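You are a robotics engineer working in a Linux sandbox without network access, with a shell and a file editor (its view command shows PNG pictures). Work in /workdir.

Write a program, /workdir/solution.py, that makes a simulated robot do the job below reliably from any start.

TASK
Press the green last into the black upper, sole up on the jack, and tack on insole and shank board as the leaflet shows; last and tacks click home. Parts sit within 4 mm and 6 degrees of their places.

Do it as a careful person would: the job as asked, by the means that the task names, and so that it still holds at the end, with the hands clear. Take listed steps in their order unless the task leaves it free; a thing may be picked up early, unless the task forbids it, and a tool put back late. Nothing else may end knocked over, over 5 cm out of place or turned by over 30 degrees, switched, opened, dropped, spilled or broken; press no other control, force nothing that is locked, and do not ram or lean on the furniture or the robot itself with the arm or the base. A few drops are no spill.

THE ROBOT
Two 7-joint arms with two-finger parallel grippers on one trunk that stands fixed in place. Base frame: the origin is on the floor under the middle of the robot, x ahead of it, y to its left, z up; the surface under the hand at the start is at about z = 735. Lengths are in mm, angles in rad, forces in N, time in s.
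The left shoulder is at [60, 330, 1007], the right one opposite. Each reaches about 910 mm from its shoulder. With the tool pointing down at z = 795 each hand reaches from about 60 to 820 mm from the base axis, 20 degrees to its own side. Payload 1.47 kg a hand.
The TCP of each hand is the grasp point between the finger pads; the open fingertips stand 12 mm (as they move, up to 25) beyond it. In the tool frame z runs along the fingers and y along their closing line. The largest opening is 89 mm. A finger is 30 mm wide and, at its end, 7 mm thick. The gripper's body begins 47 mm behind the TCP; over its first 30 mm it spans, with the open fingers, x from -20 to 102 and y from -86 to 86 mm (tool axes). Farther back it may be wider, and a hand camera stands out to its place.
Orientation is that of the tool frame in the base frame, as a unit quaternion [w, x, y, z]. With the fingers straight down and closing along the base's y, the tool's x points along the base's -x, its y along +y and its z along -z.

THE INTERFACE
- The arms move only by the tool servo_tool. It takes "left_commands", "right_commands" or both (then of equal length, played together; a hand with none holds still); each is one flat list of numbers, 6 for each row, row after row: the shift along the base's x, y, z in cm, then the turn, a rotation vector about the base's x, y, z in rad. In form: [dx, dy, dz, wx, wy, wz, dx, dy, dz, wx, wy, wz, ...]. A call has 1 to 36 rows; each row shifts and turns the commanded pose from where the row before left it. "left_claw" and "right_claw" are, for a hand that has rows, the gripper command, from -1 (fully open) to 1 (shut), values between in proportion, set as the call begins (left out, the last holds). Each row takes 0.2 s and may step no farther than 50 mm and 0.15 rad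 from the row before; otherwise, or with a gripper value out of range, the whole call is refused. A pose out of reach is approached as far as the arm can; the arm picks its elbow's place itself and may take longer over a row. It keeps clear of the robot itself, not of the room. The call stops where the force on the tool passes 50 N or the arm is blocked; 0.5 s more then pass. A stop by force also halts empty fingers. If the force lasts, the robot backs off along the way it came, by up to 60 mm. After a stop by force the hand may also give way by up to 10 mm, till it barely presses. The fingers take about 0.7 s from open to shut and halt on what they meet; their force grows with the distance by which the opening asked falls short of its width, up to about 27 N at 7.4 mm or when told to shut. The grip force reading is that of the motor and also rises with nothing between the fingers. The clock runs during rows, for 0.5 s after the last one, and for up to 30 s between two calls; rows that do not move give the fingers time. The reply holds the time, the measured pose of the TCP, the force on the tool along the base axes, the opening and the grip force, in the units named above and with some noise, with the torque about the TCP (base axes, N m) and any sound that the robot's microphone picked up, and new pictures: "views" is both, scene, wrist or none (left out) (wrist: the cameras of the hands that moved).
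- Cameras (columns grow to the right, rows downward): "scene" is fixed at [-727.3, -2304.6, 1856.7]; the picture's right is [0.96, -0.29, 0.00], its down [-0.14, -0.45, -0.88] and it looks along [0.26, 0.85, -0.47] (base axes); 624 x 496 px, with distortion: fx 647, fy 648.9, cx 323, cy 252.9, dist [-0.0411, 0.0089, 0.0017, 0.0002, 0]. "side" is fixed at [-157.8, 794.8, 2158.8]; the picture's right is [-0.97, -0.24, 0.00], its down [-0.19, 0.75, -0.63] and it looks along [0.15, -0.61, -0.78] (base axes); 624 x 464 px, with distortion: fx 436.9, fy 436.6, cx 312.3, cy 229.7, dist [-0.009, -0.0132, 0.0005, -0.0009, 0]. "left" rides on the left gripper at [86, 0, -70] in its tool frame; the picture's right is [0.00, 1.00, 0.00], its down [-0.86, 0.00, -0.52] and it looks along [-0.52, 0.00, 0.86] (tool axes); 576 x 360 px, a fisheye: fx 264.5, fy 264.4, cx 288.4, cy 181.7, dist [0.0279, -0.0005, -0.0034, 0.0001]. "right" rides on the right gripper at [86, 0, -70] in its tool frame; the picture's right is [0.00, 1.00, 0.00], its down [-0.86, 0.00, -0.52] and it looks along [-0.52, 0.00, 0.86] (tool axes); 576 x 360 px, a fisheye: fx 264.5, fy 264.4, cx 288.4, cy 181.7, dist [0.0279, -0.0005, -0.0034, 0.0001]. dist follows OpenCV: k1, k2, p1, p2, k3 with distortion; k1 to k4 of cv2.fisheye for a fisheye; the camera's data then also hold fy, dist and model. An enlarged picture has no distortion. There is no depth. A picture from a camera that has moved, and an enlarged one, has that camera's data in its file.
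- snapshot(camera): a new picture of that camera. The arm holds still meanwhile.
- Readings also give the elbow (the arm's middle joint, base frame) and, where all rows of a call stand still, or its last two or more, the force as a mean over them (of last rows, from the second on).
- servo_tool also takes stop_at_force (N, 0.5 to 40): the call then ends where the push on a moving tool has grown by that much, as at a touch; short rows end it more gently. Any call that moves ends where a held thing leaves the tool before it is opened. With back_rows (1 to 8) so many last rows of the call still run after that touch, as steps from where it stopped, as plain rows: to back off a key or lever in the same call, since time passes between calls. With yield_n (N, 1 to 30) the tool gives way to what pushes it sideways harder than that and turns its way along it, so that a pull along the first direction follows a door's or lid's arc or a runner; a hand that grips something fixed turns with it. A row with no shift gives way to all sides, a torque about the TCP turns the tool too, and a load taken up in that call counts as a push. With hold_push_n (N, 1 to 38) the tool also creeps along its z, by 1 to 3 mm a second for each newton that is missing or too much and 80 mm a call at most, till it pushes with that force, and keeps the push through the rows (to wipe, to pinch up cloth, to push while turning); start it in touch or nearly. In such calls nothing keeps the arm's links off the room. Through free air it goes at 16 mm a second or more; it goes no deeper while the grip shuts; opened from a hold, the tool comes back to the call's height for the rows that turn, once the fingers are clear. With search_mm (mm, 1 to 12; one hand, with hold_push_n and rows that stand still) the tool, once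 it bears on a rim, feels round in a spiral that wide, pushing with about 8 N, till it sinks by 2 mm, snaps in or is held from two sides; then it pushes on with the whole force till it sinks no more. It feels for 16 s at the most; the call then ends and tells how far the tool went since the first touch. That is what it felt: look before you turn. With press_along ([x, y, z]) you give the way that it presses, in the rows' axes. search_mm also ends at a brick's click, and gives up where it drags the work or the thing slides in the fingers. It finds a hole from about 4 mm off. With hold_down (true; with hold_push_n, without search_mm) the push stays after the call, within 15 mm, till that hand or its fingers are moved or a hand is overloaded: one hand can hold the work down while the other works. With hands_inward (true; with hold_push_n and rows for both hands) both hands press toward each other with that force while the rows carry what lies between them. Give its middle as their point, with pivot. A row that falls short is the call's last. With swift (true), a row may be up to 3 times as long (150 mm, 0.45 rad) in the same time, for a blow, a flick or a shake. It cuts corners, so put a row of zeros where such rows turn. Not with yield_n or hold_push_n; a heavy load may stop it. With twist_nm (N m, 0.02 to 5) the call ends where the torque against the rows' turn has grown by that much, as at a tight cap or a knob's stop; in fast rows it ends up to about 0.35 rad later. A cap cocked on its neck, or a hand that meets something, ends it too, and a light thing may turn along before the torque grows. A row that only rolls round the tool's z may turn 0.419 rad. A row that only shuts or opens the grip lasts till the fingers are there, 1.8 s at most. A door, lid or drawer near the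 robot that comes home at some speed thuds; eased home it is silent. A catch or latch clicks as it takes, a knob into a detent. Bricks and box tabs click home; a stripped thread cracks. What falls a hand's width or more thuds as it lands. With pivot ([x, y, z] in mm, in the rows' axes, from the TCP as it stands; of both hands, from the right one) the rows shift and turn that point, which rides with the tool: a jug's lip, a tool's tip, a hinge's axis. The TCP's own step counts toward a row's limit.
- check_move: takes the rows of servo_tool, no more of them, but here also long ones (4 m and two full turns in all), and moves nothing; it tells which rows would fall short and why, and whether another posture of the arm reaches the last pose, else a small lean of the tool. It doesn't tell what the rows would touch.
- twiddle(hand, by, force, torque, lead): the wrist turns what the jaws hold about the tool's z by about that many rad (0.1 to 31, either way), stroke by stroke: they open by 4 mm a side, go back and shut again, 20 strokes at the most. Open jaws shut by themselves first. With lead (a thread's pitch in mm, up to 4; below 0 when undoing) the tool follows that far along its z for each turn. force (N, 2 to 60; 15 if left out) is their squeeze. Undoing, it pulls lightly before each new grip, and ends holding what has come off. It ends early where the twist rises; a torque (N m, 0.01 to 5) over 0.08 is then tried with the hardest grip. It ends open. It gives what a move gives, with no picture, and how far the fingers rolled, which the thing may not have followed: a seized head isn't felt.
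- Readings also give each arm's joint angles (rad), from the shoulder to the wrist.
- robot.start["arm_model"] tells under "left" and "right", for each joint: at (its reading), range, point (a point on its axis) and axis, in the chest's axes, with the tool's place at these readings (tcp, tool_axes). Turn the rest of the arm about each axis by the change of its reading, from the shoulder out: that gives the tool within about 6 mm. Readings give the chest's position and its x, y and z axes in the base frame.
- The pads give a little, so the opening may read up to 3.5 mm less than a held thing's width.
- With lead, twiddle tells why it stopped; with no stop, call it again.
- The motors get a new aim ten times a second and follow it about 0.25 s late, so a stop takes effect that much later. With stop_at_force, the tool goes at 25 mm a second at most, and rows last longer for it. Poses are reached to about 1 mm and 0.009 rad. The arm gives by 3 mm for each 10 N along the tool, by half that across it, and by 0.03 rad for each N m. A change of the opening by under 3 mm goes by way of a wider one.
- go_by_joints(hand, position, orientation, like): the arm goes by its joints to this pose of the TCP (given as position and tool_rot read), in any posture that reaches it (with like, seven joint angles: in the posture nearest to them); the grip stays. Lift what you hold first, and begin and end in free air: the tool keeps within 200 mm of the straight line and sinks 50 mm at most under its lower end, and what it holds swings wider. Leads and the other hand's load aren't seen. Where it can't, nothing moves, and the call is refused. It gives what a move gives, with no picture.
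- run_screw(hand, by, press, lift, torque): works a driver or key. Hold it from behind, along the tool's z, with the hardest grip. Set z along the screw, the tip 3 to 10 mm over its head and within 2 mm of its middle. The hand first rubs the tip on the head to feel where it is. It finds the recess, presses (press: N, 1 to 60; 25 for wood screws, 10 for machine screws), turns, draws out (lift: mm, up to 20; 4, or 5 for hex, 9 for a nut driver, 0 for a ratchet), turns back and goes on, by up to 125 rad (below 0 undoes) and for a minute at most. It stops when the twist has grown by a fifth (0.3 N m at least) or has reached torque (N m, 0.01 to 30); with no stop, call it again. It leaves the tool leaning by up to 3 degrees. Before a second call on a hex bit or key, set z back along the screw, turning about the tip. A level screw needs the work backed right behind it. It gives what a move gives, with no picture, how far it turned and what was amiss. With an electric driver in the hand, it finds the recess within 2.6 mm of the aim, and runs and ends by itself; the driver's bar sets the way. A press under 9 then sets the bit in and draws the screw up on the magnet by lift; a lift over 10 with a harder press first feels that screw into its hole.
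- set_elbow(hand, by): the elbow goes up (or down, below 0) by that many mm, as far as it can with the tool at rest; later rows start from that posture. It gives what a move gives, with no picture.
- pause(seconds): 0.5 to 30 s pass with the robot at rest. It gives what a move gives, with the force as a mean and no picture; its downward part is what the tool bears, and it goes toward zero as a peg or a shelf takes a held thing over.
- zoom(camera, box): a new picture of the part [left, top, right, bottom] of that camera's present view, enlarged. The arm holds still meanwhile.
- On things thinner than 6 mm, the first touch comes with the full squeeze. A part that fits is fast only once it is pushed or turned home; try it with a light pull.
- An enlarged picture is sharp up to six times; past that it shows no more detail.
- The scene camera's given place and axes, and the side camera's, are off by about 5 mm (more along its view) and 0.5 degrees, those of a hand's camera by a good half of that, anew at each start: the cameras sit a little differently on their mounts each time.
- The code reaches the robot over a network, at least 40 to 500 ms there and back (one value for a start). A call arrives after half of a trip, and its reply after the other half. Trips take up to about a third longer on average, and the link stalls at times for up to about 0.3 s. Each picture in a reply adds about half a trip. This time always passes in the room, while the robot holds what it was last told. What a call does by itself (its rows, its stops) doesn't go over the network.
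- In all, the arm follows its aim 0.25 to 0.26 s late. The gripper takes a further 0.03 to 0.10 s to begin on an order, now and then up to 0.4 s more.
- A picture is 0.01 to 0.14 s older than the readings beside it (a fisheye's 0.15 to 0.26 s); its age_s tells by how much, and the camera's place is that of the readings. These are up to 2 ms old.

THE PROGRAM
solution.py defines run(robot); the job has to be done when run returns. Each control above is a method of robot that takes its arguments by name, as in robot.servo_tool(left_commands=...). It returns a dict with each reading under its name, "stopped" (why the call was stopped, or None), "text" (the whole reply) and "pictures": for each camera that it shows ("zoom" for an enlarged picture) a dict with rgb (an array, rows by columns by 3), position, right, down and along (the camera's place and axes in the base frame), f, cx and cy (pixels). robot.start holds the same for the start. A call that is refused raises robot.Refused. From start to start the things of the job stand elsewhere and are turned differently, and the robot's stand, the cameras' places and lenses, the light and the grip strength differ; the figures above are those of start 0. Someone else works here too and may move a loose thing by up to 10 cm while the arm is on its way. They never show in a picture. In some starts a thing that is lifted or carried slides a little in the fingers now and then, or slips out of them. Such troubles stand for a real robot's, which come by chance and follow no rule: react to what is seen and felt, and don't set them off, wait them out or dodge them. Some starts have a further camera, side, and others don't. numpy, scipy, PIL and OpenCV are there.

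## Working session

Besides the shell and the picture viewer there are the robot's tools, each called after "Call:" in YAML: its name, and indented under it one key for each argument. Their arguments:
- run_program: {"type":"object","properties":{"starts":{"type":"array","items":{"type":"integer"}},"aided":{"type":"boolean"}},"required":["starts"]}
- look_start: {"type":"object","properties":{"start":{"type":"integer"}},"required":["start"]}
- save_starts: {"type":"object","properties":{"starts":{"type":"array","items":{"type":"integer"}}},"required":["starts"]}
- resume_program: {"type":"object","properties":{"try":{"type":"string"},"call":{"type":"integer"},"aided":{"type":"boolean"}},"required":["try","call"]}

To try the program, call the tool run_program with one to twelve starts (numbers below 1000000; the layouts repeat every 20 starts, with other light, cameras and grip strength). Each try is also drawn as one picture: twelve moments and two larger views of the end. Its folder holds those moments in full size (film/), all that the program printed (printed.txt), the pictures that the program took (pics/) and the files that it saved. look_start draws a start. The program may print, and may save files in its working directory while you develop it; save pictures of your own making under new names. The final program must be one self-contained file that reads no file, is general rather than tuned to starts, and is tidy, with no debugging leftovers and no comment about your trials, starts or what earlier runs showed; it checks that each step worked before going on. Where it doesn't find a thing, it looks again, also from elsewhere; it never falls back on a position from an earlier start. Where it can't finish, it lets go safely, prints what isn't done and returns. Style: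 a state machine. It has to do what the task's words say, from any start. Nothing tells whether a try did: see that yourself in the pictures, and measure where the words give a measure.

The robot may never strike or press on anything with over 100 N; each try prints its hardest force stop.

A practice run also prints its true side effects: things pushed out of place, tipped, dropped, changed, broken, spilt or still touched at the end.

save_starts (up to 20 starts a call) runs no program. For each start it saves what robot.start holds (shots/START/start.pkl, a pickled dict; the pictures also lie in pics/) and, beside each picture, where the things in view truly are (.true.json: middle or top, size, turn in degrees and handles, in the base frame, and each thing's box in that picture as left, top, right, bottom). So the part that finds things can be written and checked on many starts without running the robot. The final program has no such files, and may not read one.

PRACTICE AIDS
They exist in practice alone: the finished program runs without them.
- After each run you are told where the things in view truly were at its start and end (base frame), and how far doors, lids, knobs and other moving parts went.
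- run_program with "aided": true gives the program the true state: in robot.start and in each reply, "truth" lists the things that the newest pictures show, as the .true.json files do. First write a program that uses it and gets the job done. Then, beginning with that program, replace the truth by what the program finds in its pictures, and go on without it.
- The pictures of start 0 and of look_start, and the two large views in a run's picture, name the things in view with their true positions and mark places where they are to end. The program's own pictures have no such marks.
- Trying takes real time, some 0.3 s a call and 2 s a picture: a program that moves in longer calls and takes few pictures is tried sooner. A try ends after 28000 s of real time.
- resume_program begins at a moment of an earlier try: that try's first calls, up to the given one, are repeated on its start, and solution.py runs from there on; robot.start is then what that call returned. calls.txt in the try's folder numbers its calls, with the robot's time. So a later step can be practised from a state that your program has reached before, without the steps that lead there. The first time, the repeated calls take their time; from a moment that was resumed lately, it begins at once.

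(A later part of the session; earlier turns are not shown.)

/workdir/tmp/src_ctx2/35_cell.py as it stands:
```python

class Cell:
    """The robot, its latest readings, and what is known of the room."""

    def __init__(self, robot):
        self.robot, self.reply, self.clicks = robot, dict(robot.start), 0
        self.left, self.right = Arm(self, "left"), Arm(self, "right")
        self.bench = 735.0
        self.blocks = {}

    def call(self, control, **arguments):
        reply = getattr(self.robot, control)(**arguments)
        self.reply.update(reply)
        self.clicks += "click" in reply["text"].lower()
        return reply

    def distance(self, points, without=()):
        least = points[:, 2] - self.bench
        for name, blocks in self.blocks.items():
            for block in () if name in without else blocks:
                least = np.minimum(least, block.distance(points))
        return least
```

```bash
cd /workdir && cat src/30_arm.py src/35_cell.py src/38_grips.py
```

```text
# ---------------------------------------------------------------- the arms


class Trouble(Exception):
    """A step did not go as it should; the state machine decides what to do about it."""


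class Refusal(Trouble):
    """The robot would not make a move."""


class Arm:
    REST = np.array([0, 0, 0, 1.5, 0, 1.2, 0])

    def __init__(self, cell, name):
        self.cell, self.name = cell, name
        start = cell.robot.start
        model = start["arm_model"][name]
        chest = Pose(start["chest position"], np.transpose(start["chest axes"]))
        self.zero, (self.low, self.high) = np.array(model["at"]), np.transpose(model["range"])
        self.pivots, self.axes = chest @ model["point"], unit(np.array(model["axis"]) @ chest.R.T)
        self.tool = chest @ Pose(model["tcp"], Rotation.from_matrix(np.transpose(model["tool_axes"])).as_matrix())
        self.cross = np.array([np.cross(np.eye(3), a) for a in self.axes])
        self.side = 1 if name == "left" else -1
        self.lens = start["pictures"].get(name)
        self.mount = Pose()
        self.grip, self.asked = None, OPEN

    def reading(self, key):
        return np.array(self.cell.reply[f"{self.name}_{key}"], float)

    @property
    def pose(self):
        return Pose(self.reading("position"), Rotation.from_quat(np.roll(self.reading("tool_rot"), -1)).as_matrix())

    @property
    def joints(self):
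        return self.reading("joint angles")

    @property
    def gap(self):
        return float(self.reading("finger_gap"))

    @property
    def other(self):
        return self.cell.left if self is self.cell.right else self.cell.right

    # -- kinematics

    def forward(self, joints):
        by = (joints - self.zero)[:, None, None]
        turns = np.eye(3) + np.sin(by) * self.cross + (1 - np.cos(by)) * self.cross @ self.cross
        R, t, pivots, axes = np.eye(3), np.zeros(3), np.zeros((7, 3)), np.zeros((7, 3))
        for i in range(7):
            pivots[i], axes[i] = R @ self.pivots[i] + t, R @ self.axes[i]
            R = R @ turns[i]
            t = pivots[i] - R @ self.pivots[i]
        return Pose(R @ self.tool.p + t, R @ self.tool.R), pivots, axes

    def inverse(self, goal, joints, settle=0):
        """Joint angles for a pose, found from the given ones; for some steps they are drawn toward a tidy posture."""
        for step in range(settle + 20):
            pose, pivots, axes = self.forward(joints)
            miss = np.r_[(goal.p - pose.p) / 300, rotvec(goal.R @ pose.R.T)]
            if step >= settle and np.abs(miss).max() < 2e-3:
                return joints
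            J = np.vstack([np.cross(axes, pose.p - pivots).T / 300, axes.T])
            inverse = J.T @ np.linalg.inv(J @ J.T + 1e-3 * np.eye(6))
            move = inverse @ miss
            if step < settle:
                pull = (self.REST - joints) * [0.3, 0.1, 0.5, 0, 0.15, 0.1, 0.1]
                move += pull - inverse @ J @ pull
            joints = np.clip(joints + move * min(1, 0.5 / np.abs(move).max()), self.low + 0.05, self.high - 0.05)
        return None

    def ease(self, joints):
        """How far (rad) a posture is from the joints' stops, a straight arm and a straight wrist."""
        return min((joints - self.low).min(), (self.high - joints).min(), joints[3] - 0.3, joints[5] - 0.15)

    def posture(self, goal):
        """An easy posture for the pose, elbow up, or None."""
        out = goal.p - 200 * goal.R[:, 2] - self.pivots[0]
        sign = self.axes[0][2]
        swing = np.arctan2(out[1], out[0])
        level = turn(Z, -np.degrees(swing)) @ goal.R
        for roll in (0.0, 1.0):
            seed = self.REST + [sign * swing, 0, 0, 0.5, roll * sign * np.sign(level[1, 2]) * 1.4, 0, 0]
            tool = self.forward(seed)[0]
            about = rotvec(goal.R @ tool.R.T) @ self.forward(seed)[2][6]
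            seed[6] = np.clip(about, -2.8, 2.8)
            joints = self.inverse(goal, seed, settle=14)
            if joints is not None and self.ease(joints) > 0.12:
                return joints
        return None

    def follow(self, poses, joints):
        """The postures along a line of poses, or None where the arm cannot follow it with ease."""
        path = []
        for pose in poses:
            joints = self.inverse(pose, joints)
            if joints is None or self.ease(joints) < 0.04:
                return None
            path.append(joints)
        return path

    # -- clearance

    def links(self, joints):
        """Balls (middles, radii) that stand for the arm from the shoulder to the gripper's body."""
        pose, pivots, _ = self.forward(joints)
        spine = [pivots[1], pivots[3], pivots[4], pivots[6], pose.p - 125 * pose.R[:, 2]]
        middles = np.concatenate([np.linspace(a, b, n) for a, b, n in zip(spine, spine[1:], (5, 8, 3, 2))])
        return middles, np.r_[np.full(5, 70), np.linspace(70, 55, 8), np.full(3, 52), 48, 45]

    def clearance(self, joints):
        """The least distance from the arm, the hand and its load to the room and the other arm."""
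        pose = self.forward(joints)[0]
        points = pose @ self.skin(3)
        middles, radii = self.links(joints)
        everything, size = np.vstack([points, middles]), np.r_[np.zeros(len(points)), radii]
        theirs, their_size = self.other.balls()
        apart = cdist(everything, theirs) - their_size - size[:, None]
        return float(min((self.cell.distance(everything) - size).min(), apart.min()))

    def skin(self, every):
        """Some of the points on the hand and on what it holds, in the tool frame."""
        points = hand_points(int(self.gap))[::every]
        return np.vstack([points, self.grip.held @ self.grip.part.points]) if self.grip else points

    def balls(self):
        middles, radii = self.links(self.joints)
        points = self.pose @ self.skin(4)[::3]
        return np.vstack([middles, points]), np.r_[radii, np.full(len(points), 8.0)]

    # -- motion

    def line(self, goal, start=None, step=40.0, swing=0.13):
        start = start or self.pose
        shift, about = goal.p - start.p, rotvec(goal.R @ start.R.T)
        count = int(np.ceil(max(np.linalg.norm(shift) / step, np.linalg.norm(about) / swing, 1)))
        shares = np.arange(1, count + 1) / count
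        if count > 3:
            shares = np.cumsum(np.r_[0.3, 0.7, np.ones(count - 2), 0.7, 0.3]) / count
        return [start.nudged(s * np.r_[shift, about]) for s in shares]

    def play(self, poses, **options):
        """Sends the poses as rows. Returns why the arm was stopped, or None."""
        rows = [np.r_[(b.p - a.p) / 10, rotvec(b.R @ a.R.T)] for a, b in zip([self.pose] + poses, poses)]
        for i in range(0, len(rows), 36):
            reply = self.cell.call("servo_tool", **{f"{self.name}_commands": np.ravel(rows[i:i + 36]).tolist()}, **options)
            if reply["stopped"]:
                return reply["stopped"]
        return None

    def glide(self, goal, step=40.0, swing=0.13):
        """A straight move through free air."""
        stopped = self.play(self.line(goal, step=step, swing=swing))
        if stopped or self.pose.off(goal)[0] > 8:
            raise Trouble(f"the {self.name} arm did not get where it should ({stopped})")

    def feel(self, goal, force, step=5.0):
        """A slow straight move that ends at a touch. Returns whether it did."""
        stopped = self.play(self.line(goal, step=step), stop_at_force=force)
        if self.grip and not self.holds():
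            raise Trouble(f"the {self.grip.part.name} has left the {self.name} hand")
        if not stopped and self.pose.off(goal)[0] > 3:  # it still pushes, with too little force for a stop
            self.play([self.pose.shifted(self.pose.p - goal.p)])
            return True
        return stopped is not None

    def trim(self, goal):
        """Takes out the millimetre by which a move falls short."""
        if max(self.pose.off(goal)) > 3:
            self.glide(goal, step=8, swing=0.04)
        for _ in range(3):
            far, turned = self.pose.off(goal)
            if far < 0.55 and turned < 0.4:
                break
            self.play([self.pose.nudged(0.6 * np.r_[goal.p - self.pose.p, rotvec(goal.R @ self.pose.R.T)])])

    def rise(self, by, step=20.0):
        self.glide(self.pose.shifted(by * Z), step=step)

    def claw(self, gap):
        """Opens or shuts the fingers to this gap; 0 is the full squeeze."""
        gap = min(float(gap), OPEN)
        if gap != self.asked:
            self.asked = gap
            self.cell.call("servo_tool", **{f"{self.name}_commands": [0.0] * 6, f"{self.name}_claw": 1 - 2 * gap / OPEN})

    def holds(self):
        return self.gap > self.asked + 2.5

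    def take(self, part, pose, gap, source=None):
        """Shuts the fingers on a part that has this pose."""
        self.claw(gap)
        if not self.holds():
            raise Trouble(f"the {self.name} hand did not get hold of the {part.name}")
        self.grip = Grip(part, self.pose.inv @ pose, source or pose)

    def release(self, gap):
        self.grip = None
        self.claw(gap)

    def set_down(self, lowest, gap):
        if self.feel(lowest, 2, step=4):
            self.rise(0.5)
        self.release(gap)
        self.rise(90)

    def withdraw(self):
        """Lets go and backs out along the fingers, if they may be close to something."""
        self.release(max(self.gap, self.asked) + 12)
        if self.clearance(self.joints) < 30:
            self.glide(self.pose @ Pose(-80 * Z), step=20)

    def press(self, goal, clicks):
        """Pushes toward the goal, harder each time, till so many things have clicked home."""
        for force in (5, 10, 16, 24):
            if self.cell.clicks >= clicks or not self.feel(goal, force, step=3 if force > 5 else 5):
                break

    def route(self, goal, joints, margin):
        """Postures from here to the goal whose straight connections keep clear: direct, or by way of drawn-back ones."""
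        here = self.joints
        least = min(margin, self.clearance(here) - 1, self.clearance(joints) - 1)

        def free(a, b):
            count = int(np.abs(b - a).max() / 0.09) + 2
            floor = min(self.forward(a)[0].p[2], self.forward(b)[0].p[2]) - 45
            return all(self.forward(q)[0].p[2] > floor and self.clearance(q) > least for q in np.linspace(a, b, count))

        def drawn_back(pose, start):
            shifts = 60 * Z, [-30, 0, 130], [-80, 0, 200], -80 * pose.R[:, 2], [0, 110 * self.side, 60]
            postures = (self.inverse(pose.shifted(shift), start) for shift in shifts)
            return [start] + [q for q in postures if q is not None and free(start, q)]

        if free(here, joints):
            return [joints]
        outs, ins, home = drawn_back(self.pose, here), drawn_back(goal, joints), self.posture(self.home)
        chains = itertools.chain(
            ([a, b] for a, b in itertools.product(outs, ins) if free(a, b)),
            ([a, home, b] for a in outs if free(a, home) for b in ins if free(home, b)))
        chain = next(chains, None)
        return chain and [q for q in chain if q is not here and q is not joints] + [joints]

    def travel(self, goal, joints=None):
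        """A long move, by the joints, that keeps clear of the room and the other arm."""
        joints = self.posture(goal) if joints is None else joints
        route = joints is not None and (self.route(goal, joints, 20) or self.route(goal, joints, 8))
        if not route:
            raise Trouble(f"the {self.name} arm has no way to {np.round(goal.p)}")
        for q in route:
            self.leap(q, goal if q is joints else None)

    def leap(self, joints, pose=None, splits=2):
        """One move by the joints, or several shorter ones if the robot finds no way for it."""
        pose = pose or self.forward(joints)[0]
        try:
            reply = self.cell.call("go_by_joints", hand=self.name, position=pose.p.tolist(), like=joints.tolist(),
                                   orientation=np.roll(Rotation.from_matrix(pose.R).as_quat(), 1).tolist())
        except Refusal:
            if not splits:
                raise
            self.leap((self.joints + joints) / 2, None, splits - 1)
            self.leap(joints, pose, splits - 1)
        else:
            if reply["stopped"] or self.pose.off(pose)[0] > 10:
                raise Trouble(f"the {self.name} arm was stopped on its way ({reply['stopped']})")

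    def sweep(self, goal, joints):
        """Poses along the straight line to the goal, which turn as the hand would on its way to this posture."""
        count = int(max(self.pose.off(goal)[0] / 25, np.abs(joints - self.joints).sum() / 0.13)) + 2
        places, postures = np.linspace(self.pose.p, goal.p, count), np.linspace(self.joints, joints, count)
        return [Pose(p, self.forward(q)[0].R) for p, q in zip(places[1:-1], postures[1:-1])] + [goal]

    def carry(self, goal, joints=None):
        """A long move with a load: straight and smooth if that is free, else by the joints."""
        joints = self.posture(goal) if joints is None else joints
        for poses in [self.line(goal, step=25, swing=0.1)] + ([] if joints is None else [self.sweep(goal, joints)]):
            path = self.follow(poses, self.joints)
            room = path and self.ease(path[-1]) > 0.12 and [self.clearance(q) for q in [self.joints] + path]
            if room and min(room) > min(20.0, room[0] - 1, room[-1] - 1):
                stopped = self.play(poses)
                if stopped:
                    raise Trouble(f"the {self.name} arm was stopped on its way ({stopped})")
                break
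        if max(self.pose.off(goal)) > 6:
            self.travel(goal, joints)

    def reaches(self, goal, margin=-np.inf):
        """The posture for a pose, if the arm can take it up with this much room round it; else None."""
        joints = self.posture(goal)
        return joints if joints is not None and self.clearance(joints) > margin else None

    @property
    def home(self):
        return Pose([360, 1.15 * self.pivots[0][1], 1060], DOWNWARD)

    def park(self):
        if self.pose.off(self.home)[0] > 20:
            if not self.other.grip and not self.route(self.home, self.posture(self.home), 20):
                with contextlib.suppress(Trouble):
                    self.other.travel(self.other.home)
            self.travel(self.home)

    # -- the hand's camera

    def picture(self, target, radius):
        """An enlarged picture of a ball round the target."""
        if not self.cell.still:
            self.cell.call("pause", seconds=0.5)
        self.lens = self.lens or self.cell.call("snapshot", camera=self.name)["pictures"][self.name]
        whole = View(self.lens, self.pose @ CAMERA, self.mount)
        half = int(np.clip(radius * whole.scale(target), 24, 175))
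        u, v = (int(c) for c in np.clip(whole.project(target), half, np.array(whole.rgb.shape[1::-1]) - half))
        reply = self.cell.call("zoom", camera=self.name, box=[u - half, v - half, u + half, v + half])
        hands = [self.pose @ solid for solid in in_the_way(self.gap)]
        hands += [self.other.pose @ solid for solid in hand_solids(self.other.gap)]
        return View(reply["pictures"]["zoom"], self.pose @ CAMERA, self.mount, hands)

    def aim(self, target, distance, directions, rolls=(0, 45, -45, 90, -90, 135, -135, 180)):
        """Brings the camera so far from the target, in the first of the directions that can be taken up.

        A direction is a tilt from straight above and the azimuth toward which it tilts. Returns whether it could.
        """
        for (tilt, azimuth), roll in itertools.product(directions, rolls):
            R = turn(turn(Z, azimuth) @ Y, tilt) @ turn(Z, roll) @ DOWNWARD @ turn(Y, CAMERA_TILT)
            pose = Pose(target - R @ (CAMERA.p + distance * CAMERA.R[:, 2]), R)
            joints = self.reaches(pose, 22.0)
            if joints is not None and self.route(pose, joints, 20.0):
                with contextlib.suppress(Refusal):
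                    self.travel(pose, joints)
                    return True
        return False

    def look(self, target, radius, distance, *choices):
        """One picture for each list of directions from which the camera can see the target; at least one."""
        views = [self.picture(target, radius) for directions in choices if self.aim(target, distance, directions)]
        if not views:
            raise Trouble(f"the {self.name} camera cannot get a view of {np.round(target)}")
        return views


class Cell:
    """The robot, its latest readings, what is known of the room, and how many things have clicked home and stayed."""

    def __init__(self, robot):
        self.robot, self.reply = robot, dict(robot.start)
        self.clicks, self.still = 0, True
        self.left, self.right = Arm(self, "left"), Arm(self, "right")
        self.arms = self.left, self.right
        self.blocks = {"mast": [Block(Pose(), (-145, -85), (-30, 30), (0, 1600))]}

    def call(self, control, **arguments):
        try:
            reply = getattr(self.robot, control)(**arguments)
        except self.robot.Refused as refusal:
            raise Refusal(f"{control} was refused: {refusal}") from refusal
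        self.reply.update(reply)
        self.still = control in ("pause", "zoom", "snapshot")
        sounds = " ".join(line for line in reply["text"].splitlines() if line.startswith("heard"))
        self.clicks += sounds.count("snap") + sounds.count("click") - sounds.count("pop")
        return reply

    def distance(self, points, without=()):
        blocks = [block for name, group in self.blocks.items() if name not in without for block in group]
        return np.min([block.distance(points) for block in blocks], axis=0)

    def nearer(self, point):
        """Both arms, the one on the point's side first."""
        return self.arms if point[1] > 60 else self.arms[::-1]


# ---------------------------------------------------------------- ways to get at a tack

Grip = collections.namedtuple("Grip", "part held source")  # the part's pose in the tool frame, and where it was taken
Way = collections.namedtuple("Way", "cost tool opening width ready")  # from a ready grip the tack can be driven


def stands(tack):
    return tack.R[2, 0] < -0.9


def lying_grip(tack, floor, twist, lean, along, lift):
    """A grip on a lying tack: the tool's pose, the width between its pads, and how high their edge passes the head.

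    The pads are twisted from the tack's length and lean onto one corner, which is lifted so far off the floor.
    The head's middle is so far along them.
    """
    R, reach = turn(Z, heading(-tack.R[:, 0]) + twist) @ turn(Y, lean) @ DOWNWARD, tip_reach(2 * FLANGE)
    middle = np.r_[(tack @ SPOOL.middle)[:2], floor + FLANGE]
    edge = FLANGE + (15 * abs(R[2, 0]) + along * R[2, 0] + lift - FLANGE) / -R[2, 2]
    tool = Pose(middle - R @ [along, 0, reach + edge - FLANGE], R)
    x, y, z = (tool.inv @ tack @ Tack.points).T
    y = np.r_[0, y[(np.abs(x) < 17) & (z < reach + 4)]]
    return tool @ Pose((y.max() + y.min()) / 2 * Y), np.ptp(y), edge


def tack_ways(tack, floor):
    """The grips on a tack that stands in its block or lies on a floor of this height. Ready ones come first."""
    if stands(tack):
        for yaw in (0, 45, -45, 90, -90):
            yield Way(abs(yaw) / 90, Pose(tack.p + (2.5 + tip_reach(2 * FLANGE)) * Z, turn(Z, yaw) @ DOWNWARD), 26, 12, True)
        return
    if abs(tack.R[2, 0]) < 0.17:
        yield from (Way(0, lying_grip(tack, floor, 0, 0, -9.4, 0.5)[0], opening, 12, True) for opening in (25, 20))
    for twist, lean, along, lift in itertools.product(
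            range(0, 360, 10), (0, -12, 12, -22, 22, -33), (0, 5, -5, 9, -9, 12.5, -12.5), (0.5, 2.5, 4.5, 6.5)):
        tool, width, edge = lying_grip(tack, floor, twist, lean, along, lift)
        askew = abs((twist + 90) % 180 - 90)
        cost = (np.interp(askew, (0, 30, 60, 90), (0, 2, 3, 2)) + abs(lean) / 30 + abs(along) / 30
                + np.interp(edge, (2.5, 5, 7), (0, 1.5, 5)) * np.interp(askew, (0, 90), (1, 0.3)))
        if edge < 7:
            yield from (Way(cost + (12 - spare) / 12, tool, width + spare, width, False) for spare in (12, 6))


def pin_down(held, azimuth):
    """The turn of the tool that points a held tack's pin down, with the hand's camera toward this azimuth."""
    R = frame(-Z, X) @ held.R.T
    return turn(Z, azimuth - heading(R @ (CAMERA.p - held.p))) @ R
```

```bash
cd /workdir && cat src/10_geometry.py src/20_shapes.py src/22b_obstacles.py src/23_parts.py src/25_hand.py | cut -c1-170
```

```text
"""Lasts a shoe: the upper goes sole up on the jack, the last into it, and insole and shank board are tacked on.

Everything is found with the two hand cameras. The work is a state machine, Job, at the end of the file.
"""

import collections
import contextlib
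import enum
import functools
import itertools

import cv2
import numpy as np
from scipy import ndimage
from scipy.interpolate import PchipInterpolator
from scipy.spatial import cKDTree
from scipy.spatial.distance import cdist
from scipy.spatial.transform import Rotation

# ---------------------------------------------------------------- geometry (mm, base frame)

X, Y, Z = np.eye(3)
DOWNWARD = np.diag([1.0, -1.0, -1.0])  # for a hand: fingers down, closing along y, the camera on the far side


def first(pair):
    return pair[0]


def unit(v):
    v = np.asarray(v, float)
    return v / np.maximum(np.linalg.norm(v, axis=-1, keepdims=True), 1e-12)


def spin(vector):
    return Rotation.from_rotvec(vector).as_matrix()


def turn(axis, degrees):
    return spin(np.radians(degrees) * unit(axis))


def rotvec(R):
    return Rotation.from_matrix(R).as_rotvec()


def angle(a, b):
    return float(np.degrees(np.arccos(np.clip(unit(a) @ unit(b), -1, 1))))


def heading(v):
    return float(np.degrees(np.arctan2(v[1], v[0])))


def frame(x, z):
    """The rotation with this z axis whose x axis is as near to x as can be."""
    z = unit(z)
    x = unit(x - z * (z @ x))
    return np.column_stack([x, np.cross(z, x), z])


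class Pose:
    def __init__(self, p=(0, 0, 0), R=np.eye(3)):
        self.p, self.R = np.array(p, float), np.array(R, float)

    def __matmul__(self, other):
        if isinstance(other, Pose):
            return Pose(self @ other.p, self.R @ other.R)
        return np.asarray(other, float) @ self.R.T + self.p

    @property
    def inv(self):
        return Pose(-self.R.T @ self.p, self.R.T)

    def shifted(self, by):
        return Pose(self.p + by, self.R)

    def nudged(self, step):
        """Shifted by step[:3] and turned about its origin by step[3:], in the base's axes."""
        return Pose(self.p + step[:3], spin(step[3:]) @ self.R)

    def off(self, other):
        """Distance (mm) and angle (degrees) to another pose."""
        return float(np.linalg.norm(self.p - other.p)), float(np.degrees(np.linalg.norm(rotvec(self.R @ other.R.T))))


class View:
    """A picture from a hand's camera. The mount is the correction to the place given for the camera."""

    def __init__(self, picture, given, mount, hands=()):
        self.rgb, self.hands = np.asarray(picture["rgb"]), list(hands)
        self.given, self.pose = given, given @ mount
        self.f = float(picture["f"])
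        self.centre = np.array([picture["cx"], picture["cy"]], float)
        self.fisheye = np.array(picture["dist"], float) if picture.get("model") == "fisheye" else None
        self.tones = None

    def _bend(self, theta):
        return theta * (1 + sum(k * theta ** (2 * i + 2) for i, k in enumerate(self.fisheye)))

    def project(self, points, pose=None):
        pose = pose or self.pose
        q = (np.asarray(points, float) - pose.p) @ pose.R
        if self.fisheye is None:
            return self.f * q[..., :2] / np.maximum(q[..., 2:], 1) + self.centre
        r = np.maximum(np.linalg.norm(q[..., :2], axis=-1, keepdims=True), 1e-9)
        return self.f * q[..., :2] / r * self._bend(np.minimum(np.arctan2(r, q[..., 2:]), 1.6)) + self.centre

    def rays(self, pixels):
        xy = (np.asarray(pixels, float) - self.centre) / self.f
        r = np.maximum(np.linalg.norm(xy, axis=-1, keepdims=True), 1e-9)
        if self.fisheye is not None:
            theta = r
            for _ in range(5):
                theta = theta * r / self._bend(theta)
            xy = xy / r * np.tan(np.minimum(theta, 1.5))
        return unit(np.concatenate([xy, np.ones_like(r)], -1)) @ self.pose.R.T

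    def on_plane(self, pixels, point, normal=Z):
        d = self.rays(pixels)
        return self.pose.p + d * ((point - self.pose.p) @ normal / (d @ normal))[..., None]

    def scale(self, point):
        """Pixels to the millimetre at a point."""
        q = (np.asarray(point, float) - self.pose.p) @ self.pose.R
        return self.f / max(q[2] if self.fisheye is None else np.linalg.norm(q), 1)

    def shows(self, pixels, margin=2):
        size = np.array(self.rgb.shape[1::-1])
        return np.all((pixels >= margin) & (pixels <= size - 1 - margin), axis=-1)


def sample(image, pixels):
    pixels = np.asarray(pixels, np.float32)
    return cv2.remap(image, pixels[..., 0], pixels[..., 1], cv2.INTER_LINEAR, borderMode=cv2.BORDER_REPLICATE)


def triangulate(views, pixels):
    M, b = np.zeros((3, 3)), np.zeros(3)
    for view, pixel in zip(views, pixels):
        d = view.rays(pixel)
        across = np.eye(3) - np.outer(d, d)
        M, b = M + across, b + across @ view.pose.p
    return np.linalg.solve(M, b)

# ---------------------------------------------------------------- shapes and how they are fitted to pictures


class Solid:
    """A shape given as rings of corners, one behind the other."""

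    def __init__(self, corners):
        self.corners = corners
        step = np.roll(corners, -1, 1) - corners
        self.points = np.concatenate([corners + step * k / 3 for k in range(3)], 1).reshape(-1, 3)
        self.middle = (self.points.min(0) + self.points.max(0)) / 2

    def mask(self, view, pose):
        rings = np.clip(view.project(pose @ self.corners), -2000, 3000)
        mask = np.zeros(view.rgb.shape[:2], np.uint8)
        for a, b in zip(rings, rings[1:]):
            fill(mask, np.concatenate([a, b]))
        return mask

    def outline(self, view, pose, mask):
        """The points on the silhouette (their numbers) and the outward normals in the picture."""
        contours = cv2.findContours(mask, cv2.RETR_EXTERNAL, cv2.CHAIN_APPROX_NONE)[0]
        edge = max(contours, key=len)[:, 0].astype(float) if contours else np.zeros((0, 2))
        normal = unit((np.roll(edge, -5, 0) - np.roll(edge, 5, 0))[:, ::-1] * [-1, 1])
        keep = view.shows(edge, 6) & (np.arange(len(edge)) % 5 == 0)
        edge, normal = edge[keep], normal[keep]
        pixels = view.project(pose @ self.points)
        near = cKDTree(pixels).query(edge, 5)[1]
        outmost = np.einsum("ikj,ij->ik", pixels[near], normal).argmax(1)
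        return near[np.arange(len(near)), outmost], normal


def loft(table, ends):
    """A shoe-shaped solid: x to the toe, z from the sole to the ankle, origin in the middle of the sole.

    Each row of the table is a cross-section from heel to toe: its middle y, the z of its sole and top, and its half
    width at seven levels. The ends give the x of heel and toe at those levels.
    """
    table, (back, front) = np.array(table, float), np.array(ends, float)
    at = np.linspace(0, 1, 3 * len(table) - 2)
    rows = PchipInterpolator(np.linspace(0, 1, len(table)), table)(at)
    x = back + (front - back) * (1 - np.cos(np.pi * at[:, None])) / 2
    sole, top, middle, half = rows[:, 1:2], rows[:, 2:3], rows[:, :1], rows[:, 3:]
    z = sole + 6 * (np.arange(7) > 0) + np.array([0, 0, 0.2, 0.45, 0.7, 0.9, 1]) * (top - sole - 6)
    left, right = (np.stack([x, middle + side * half, z], -1) for side in (1, -1))
    return Solid(np.concatenate([left, right[:, ::-1]], 1))


def lathe(stations, radii):
    """A solid that is round about x."""
    x = np.linspace(stations[0], stations[-1], 21)[:, None]
    radius, about = np.interp(x, stations, radii), np.linspace(0, 2 * np.pi, 20, endpoint=False)
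    return Solid(np.stack([x + 0 * about, radius * np.cos(about), radius * np.sin(about)], -1))


def fill(mask, pixels):
    cv2.fillConvexPoly(mask, cv2.convexHull(np.round(pixels * 8).astype(np.int32)), 1, cv2.LINE_8, 3)


def disc(radius):
    size = 2 * max(1, int(round(radius))) + 1
    return cv2.getStructuringElement(cv2.MORPH_ELLIPSE, (size, size))


def tones(rgb):
    """Brightness, and red and blue against green, all as logarithms."""
    log = np.log(cv2.GaussianBlur(rgb.astype(np.float32), (0, 0), 0.8) + 6)
    return np.dstack([log[..., 1], log[..., 0] - log[..., 1], log[..., 2] - log[..., 1]])


def likeness(view, mask, hidden, margin):
    """For each pixel, how much more its colour belongs to the inside of the mask than to its surroundings."""
    cells = np.clip((tones(view.rgb) - [1.7, -0.6, -0.6]) / [0.125, 0.0375, 0.0375], 0, 31).astype(int)
    cells = cells @ [1024, 32, 1]
    inside = cv2.erode(mask, disc(margin / 2)) > hidden
    around = cv2.dilate(mask, disc(margin + 14)) > cv2.dilate(mask, disc(margin / 2)) + hidden
    share = []
    for region in (inside, around):
        counts = np.bincount(cells[region], minlength=32**3).reshape(32, 32, 32) / max(region.sum(), 1)
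        share.append(ndimage.gaussian_filter(counts, (1.0, 0.7, 0.7)).ravel())
    return ((share[0] + 1e-6) / (share[0] + share[1] + 6e-6)).astype(np.float32)[cells]


def find_edges(view, like, pixels, normal, reach):
    """Where, along each normal, the thing's colour ends; and how clearly."""
    steps = np.arange(-reach - 6, reach + 7)
    line = pixels[:, None] + normal[:, None] * steps[:, None]
    total = np.cumsum(sample(like, line), 1)
    drop = (2 * total[:, 5:-6] - total[:, :-11] - total[:, 10:-1])[:, : 2 * reach + 2] / 5
    where = steps[5:-6][: 2 * reach + 2] + 0.5
    best = (drop * np.exp(-0.35 * (where / reach) ** 2)).argmax(1)
    rows = np.arange(len(best))
    fine = where[best][:, None] + np.arange(-3, 3.1, 0.5)
    colour = sample(view.rgb.astype(np.float32), pixels[:, None] + normal[:, None] * fine[..., None])
    slope = np.linalg.norm(colour[:, 2:] - colour[:, :-2], axis=-1) ** 3 + 1e-6
    return (slope * fine[:, 1:-1]).sum(1) / slope.sum(1), np.clip(drop[rows, best] * 2 - 0.3, 0, 1)


def hidden_by(view, solids):
    hidden = np.zeros(view.rgb.shape[:2], np.uint8)
    for corners in solids:
        if ((corners - view.pose.p) @ view.pose.R[:, 2]).min() > 5:
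            fill(hidden, np.clip(view.project(corners), -2000, 3000))
    return hidden


def match_outline(shape, view, pose, hidden, reach_mm, like=None):
    """Pairs the silhouette's points with edges in the picture."""
    reach = int(max(3, reach_mm * view.scale(pose.p)))
    mask = shape.mask(view, pose)
    if like is None:
        like = likeness(view, mask, hidden, min(reach, 14))
    index, normal = shape.outline(view, pose, mask)
    pixels = view.project(pose @ shape.points[index])
    keep = view.shows(pixels, 4)
    keep[keep] = hidden[pixels[keep, 1].astype(int), pixels[keep, 0].astype(int)] == 0
    index, normal, pixels = index[keep], normal[keep], pixels[keep]
    if len(index) == 0:
        return index, normal, pixels, np.zeros(0), like
    along, weight = find_edges(view, like, pixels, normal, reach)
    return index, normal, pixels + normal * along[:, None], weight, like


def fit_shape(shape, views, pose, leeway, reach=(12, 8, 5, 3, 2), solids=()):
    """Moves the pose till the silhouette lies on the edges in all views.

    The leeway says how far the pose is expected to move along and about the base's axes (mm, degrees).
    Returns the share of the visible silhouette that lies on an edge, and the pose.
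    """
    leeway = np.array(leeway, float) * np.r_[np.ones(3), np.full(3, np.pi / 180)]
    hidden = [hidden_by(view, list(solids) + view.hands) for view in views]
    start, step, agree = pose, np.zeros(6), 0.0
    for reach_mm in reach:
        likes = [None] * len(views)
        for _ in range(2):
            matches = [match_outline(shape, v, pose, h, reach_mm, k) for v, h, k in zip(views, hidden, likes)]
            likes = [m[4] for m in matches]
            weight = np.concatenate([m[3] for m in matches])
            if weight.sum() < 10:
                return 0.0, pose

            def misses(step):
                moved = start.nudged(step)
                return np.concatenate([
                    ((v.project(moved @ shape.points[i]) - edge) * normal).sum(1) / v.scale(moved.p)
                    for v, (i, normal, edge, _, _) in zip(views, matches)])

            for _ in range(4):
                miss = misses(step)
                J = np.column_stack([(misses(step + 1e-4 * e) - miss) / 1e-4 for e in np.eye(6)])
                w = 0.3 * weight / (1 + (miss / (0.1 + reach_mm / 3)) ** 2) ** 2
                step = step - np.linalg.solve(J.T * w @ J + np.diag(leeway**-2), J.T * w @ miss + step / leeway**2)
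            pose = start.nudged(step)
            agree = float(np.mean((np.abs(misses(step)) < 0.75 * reach_mm) & (weight > 0.2)))
    return agree, pose



# ---------------------------------------------------------------- obstacles


class Block:
    """A box in the room. Its back may lean: the front face then slopes away by so much per mm of height."""

    def __init__(self, pose, x, y, z, lean=0.0):
        self.inv, self.lean = pose.inv, lean
        self.low, self.high = np.array([x, y, z], float).T

    def distance(self, points):
        q = self.inv @ points
        out = np.maximum(self.low - q, q - self.high)
        if self.lean:
            slope = (self.low[0] + self.lean * (q[:, 2] - self.low[2]) - q[:, 0]) / np.hypot(1, self.lean)
            out[:, 0] = np.maximum(out[:, 0], slope)
        return np.linalg.norm(np.maximum(out, 0), axis=1) + np.minimum(out.max(1), 0)

    def shades(self, point):
        """Whether a point is under the block or behind it."""
        behind, left, _ = self.inv @ point - self.low
        return behind > 0 and -behind / 2 < left < self.high[1] - self.low[1] + behind / 2


class Prism:
    """Whatever stands, up to some height, on the marked cells of a square grid round the pose."""

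    def __init__(self, pose, marked, grain, height):
        self.inv, self.grain, self.height = pose.inv, grain, height
        self.field = grain * (ndimage.distance_transform_edt(~marked) - ndimage.distance_transform_edt(marked))

    def distance(self, points):
        q, half = self.inv @ points, len(self.field) // 2
        cells = np.clip(q[:, :2] / self.grain, -half, half)
        aside = ndimage.map_coordinates(self.field, cells.T + half, order=1, mode="nearest")
        out = np.c_[aside + np.linalg.norm(q[:, :2] - cells * self.grain, axis=1), q[:, 2] - self.height]
        return np.linalg.norm(np.maximum(out, 0), axis=1) + np.minimum(out.max(1), 0)

# ---------------------------------------------------------------- the parts

BENCH = 735.0
RAILS = 14.0  # the height of the rails on which the sheets are laid out
THICK = 3.0
LEAN = 0.7  # of the leaflets, mm back for each mm up


def rectangle(x, y):
    return [(x[0], y[0]), (x[1], y[0]), (x[1], y[1]), (x[0], y[1])]


class Sheet:
    """The insole or the shank board. Its frame is on the upper face, at the waist hole, with x to the toe."""

    GRIP = -53.0  # between two rails

    def __init__(self, name, colour, layer, holes, edges):
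        self.name, self.holes, self.on_seat = name, np.outer(holes, X), Pose(layer * THICK * Z)
        x, left, right = np.array(edges, float).T
        self.outline = np.r_[np.c_[x, left], np.c_[x, right][::-1]]
        self.pattern = Pattern(((colour,), 0, [self.outline]))
        self.points = np.c_[self.outline, np.zeros(len(self.outline))]
        left, right = (np.interp(self.GRIP - 15, x, side) for side in (left, right))
        self.width, self.centre = left - right, (left + right) / 2


HEEL, WAIST, TOE = -95.0, 0.0, 75.0
INSOLE = Sheet("insole", "white", 1, (WAIST, HEEL, TOE), [
    (-122, 5, -5), (-118, 14, -14), (-110, 21, -21), (-100, 25, -25), (-85, 26.5, -26), (-70, 27.5, -25.5),
    (-35, 28.5, -21), (-20, 30.5, -20.5), (0, 33.5, -24), (25, 38, -33.5), (45, 39.5, -39.5), (60, 37.5, -40),
    (80, 31.5, -35.5), (100, 21.5, -26), (115, 10.5, -15), (122, 2, -6)])
SHANK = Sheet("shank board", "red", 2, (WAIST, HEEL), [
    (-116, 4, -4), (-110, 16, -16), (-103, 21, -21), (-94, 23.3, -23.3), (10, 18, -18), (17.5, 12, -12)])


class Shoe:
    """The upper or the last. Its frame is that of its shape."""

    def __init__(self, name, paints, solid, give, take):
        self.name, self.paints, self.solid = name, paints, solid
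        self.give, self.take = give, np.array(take)
        self.points = solid.corners[::3].reshape(-1, 3)
        self.pattern = Pattern((paints, 30, [np.r_[solid.corners[:, 1, :2], solid.corners[::-1, -2, :2]]]))

    def resting(self, place, yaw, roll):
        """Its pose on the bench; the roll is 0 with the sole up and 180 with the sole down."""
        R = turn(Z, yaw) @ turn(X, roll) @ DOWNWARD
        middle = R @ self.solid.middle
        return Pose([place[0] - middle[0], place[1] - middle[1], BENCH - (self.points @ R[2]).min()], R)

    def blocks(self, pose):
        return [Block(pose, *np.transpose([self.points.min(0), self.points.max(0)]))]


# Where the tool is in the part: for the hand that picks it up by the ankle, and for the one that takes it by the sole.
# On the heavy last the fingers lean, so that their lower corners pinch it over its centre of mass.
UPPER = Shoe("upper", ("black", "dark"), UPPER_SHAPE, give=Pose([-35, -2, 62]), take=(-15, -3, 5))
LAST = Shoe("last", ("green",), LAST_SHAPE, give=Pose([-27, 0, 61], turn(Y, 12)), take=(-21, -1, 1.5))

LAST_HOLES = np.array([[WAIST, 0, -2.3], [HEEL, 0, 0.4], [TOE, 0, -0.4]])  # in the frame of the insole's underside

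# The jack's frame is under the middle of its plate, with x from the heel cup to the toe pad.
PLATE = 12.0
CUP = [(-45, 39), (-90, 39), (-116, 28), (-127, 11), (-127, -11), (-116, -28), (-90, -39), (-45, -39)]
JACK = Pattern(
    (("steel", "orange"), PLATE, [rectangle((-138, 138), (-54, 54))]),
    (("orange",), 77, [rectangle((72, 91), (-25, 25)),
                       CUP + [(-45, -26), (-85, -26), (-103, -14), (-103, 14), (-85, 26), (-45, 26)]]))
SHOE_ON_JACK = Pose([4, 0.5, 124], DOWNWARD)
SEAT_ON_JACK = Pose([7, 1, 125.4])


def jack_blocks(jack):
    cup = cv2.fillPoly(np.zeros((301, 301), np.uint8), [np.array(CUP)[:, ::-1] + 150], 1)
    return {"plate": [Block(jack, (-138, 138), (-54, 54), (0, PLATE))],
            "jack": [Block(jack, (70, 93), (-26, 26), (0, 81)), Prism(jack, cv2.dilate(cup, disc(1)) > 0, 1.0, 78)]}


# A tack's frame is under its head, with x along the pin.
HEAD, PIN, FLANGE = 16.2, 16.6, 6.05
SPOOL = lathe((-HEAD, -15.6, -14, -13.2, -3, -2.2, 0), (5.4, FLANGE, FLANGE, 4.9, 4.9, FLANGE, FLANGE))


class Tack:
    """One of the three tacks, by the hole that it goes into."""

    points = np.vstack([SPOOL.corners[::5, ::2].reshape(-1, 3), np.outer(np.linspace(0, PIN, 6), X)])

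    def __init__(self, name, x, sheets):
        self.name, self.hole = name, np.array([x, 0, sheets * THICK])


TACKS = (Tack("waist tack", WAIST, 2), Tack("heel tack", HEEL, 2), Tack("toe tack", TOE, 1))


# ---------------------------------------------------------------- the gripper

OPEN = 89.0
CAMERA_TILT = 31.15
CAMERA = Pose([86, 0, -69], turn(Y, -CAMERA_TILT) @ turn(Z, 90))


def box(x, y, z):
    return np.array(list(itertools.product(x, y, z)), float)


def tip_reach(gap):
    """How far the fingertips stand beyond the TCP: the fingers swing forward on their links as they close."""
    return float(np.sqrt(55**2 - (gap / 2 - 9) ** 2) - 29.7)


def hand_solids(gap):
    """The gripper as boxes in the tool frame."""
    tip, half = tip_reach(gap), gap / 2
    solids = [box((-22, 22), (-52, 52), (-80, -47)), box((-40, 40), (-52, 52), (-150, -80))]
    for s in (1, -1):
        solids += [box((-15.5, 15.5), (s * half, s * (half + 7)), (tip - 40, tip)),
                   box((-10, 10), (s * half, s * (half + 13)), (tip - 42, tip - 8)),
                   box((-13, 13), (s * half, s * (half + 27)), (tip - 58, tip - 36)),
                   np.vstack([box((-13, 13), (s * half, s * (half + 36)), (tip - 50,)),
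                              box((-13, 13), (s * 15, s * 62), (-80,))])]
    return solids + [box((-58, -30), (-20, 20), (-125, -72)), box((74, 108), (-16, 16), (-98, -60)),
                     np.vstack([box((74, 88), (-8, 8), (-86,)), box((25, 42), (-8, 8), (-125,))])]


def in_the_way(gap):
    """What the hand's own camera sees of it: the fingers and the front of the body."""
    return hand_solids(gap)[2:10] + [box((-20, 48), (-75, 75), (-47,))]


def surface_points(solids, spacing=9.0):
    """Points along all lines between the corners of each solid."""
    points = []
    for corners in solids:
        for a, b in itertools.combinations(corners, 2):
            points.append(np.linspace(a, b, int(np.linalg.norm(b - a) / spacing) + 2))
    points = np.concatenate(points)
    return points[np.unique(np.round(points / 3), axis=0, return_index=True)[1]]


@functools.lru_cache(maxsize=None)
def hand_points(gap):
    return surface_points(hand_solids(gap))
```

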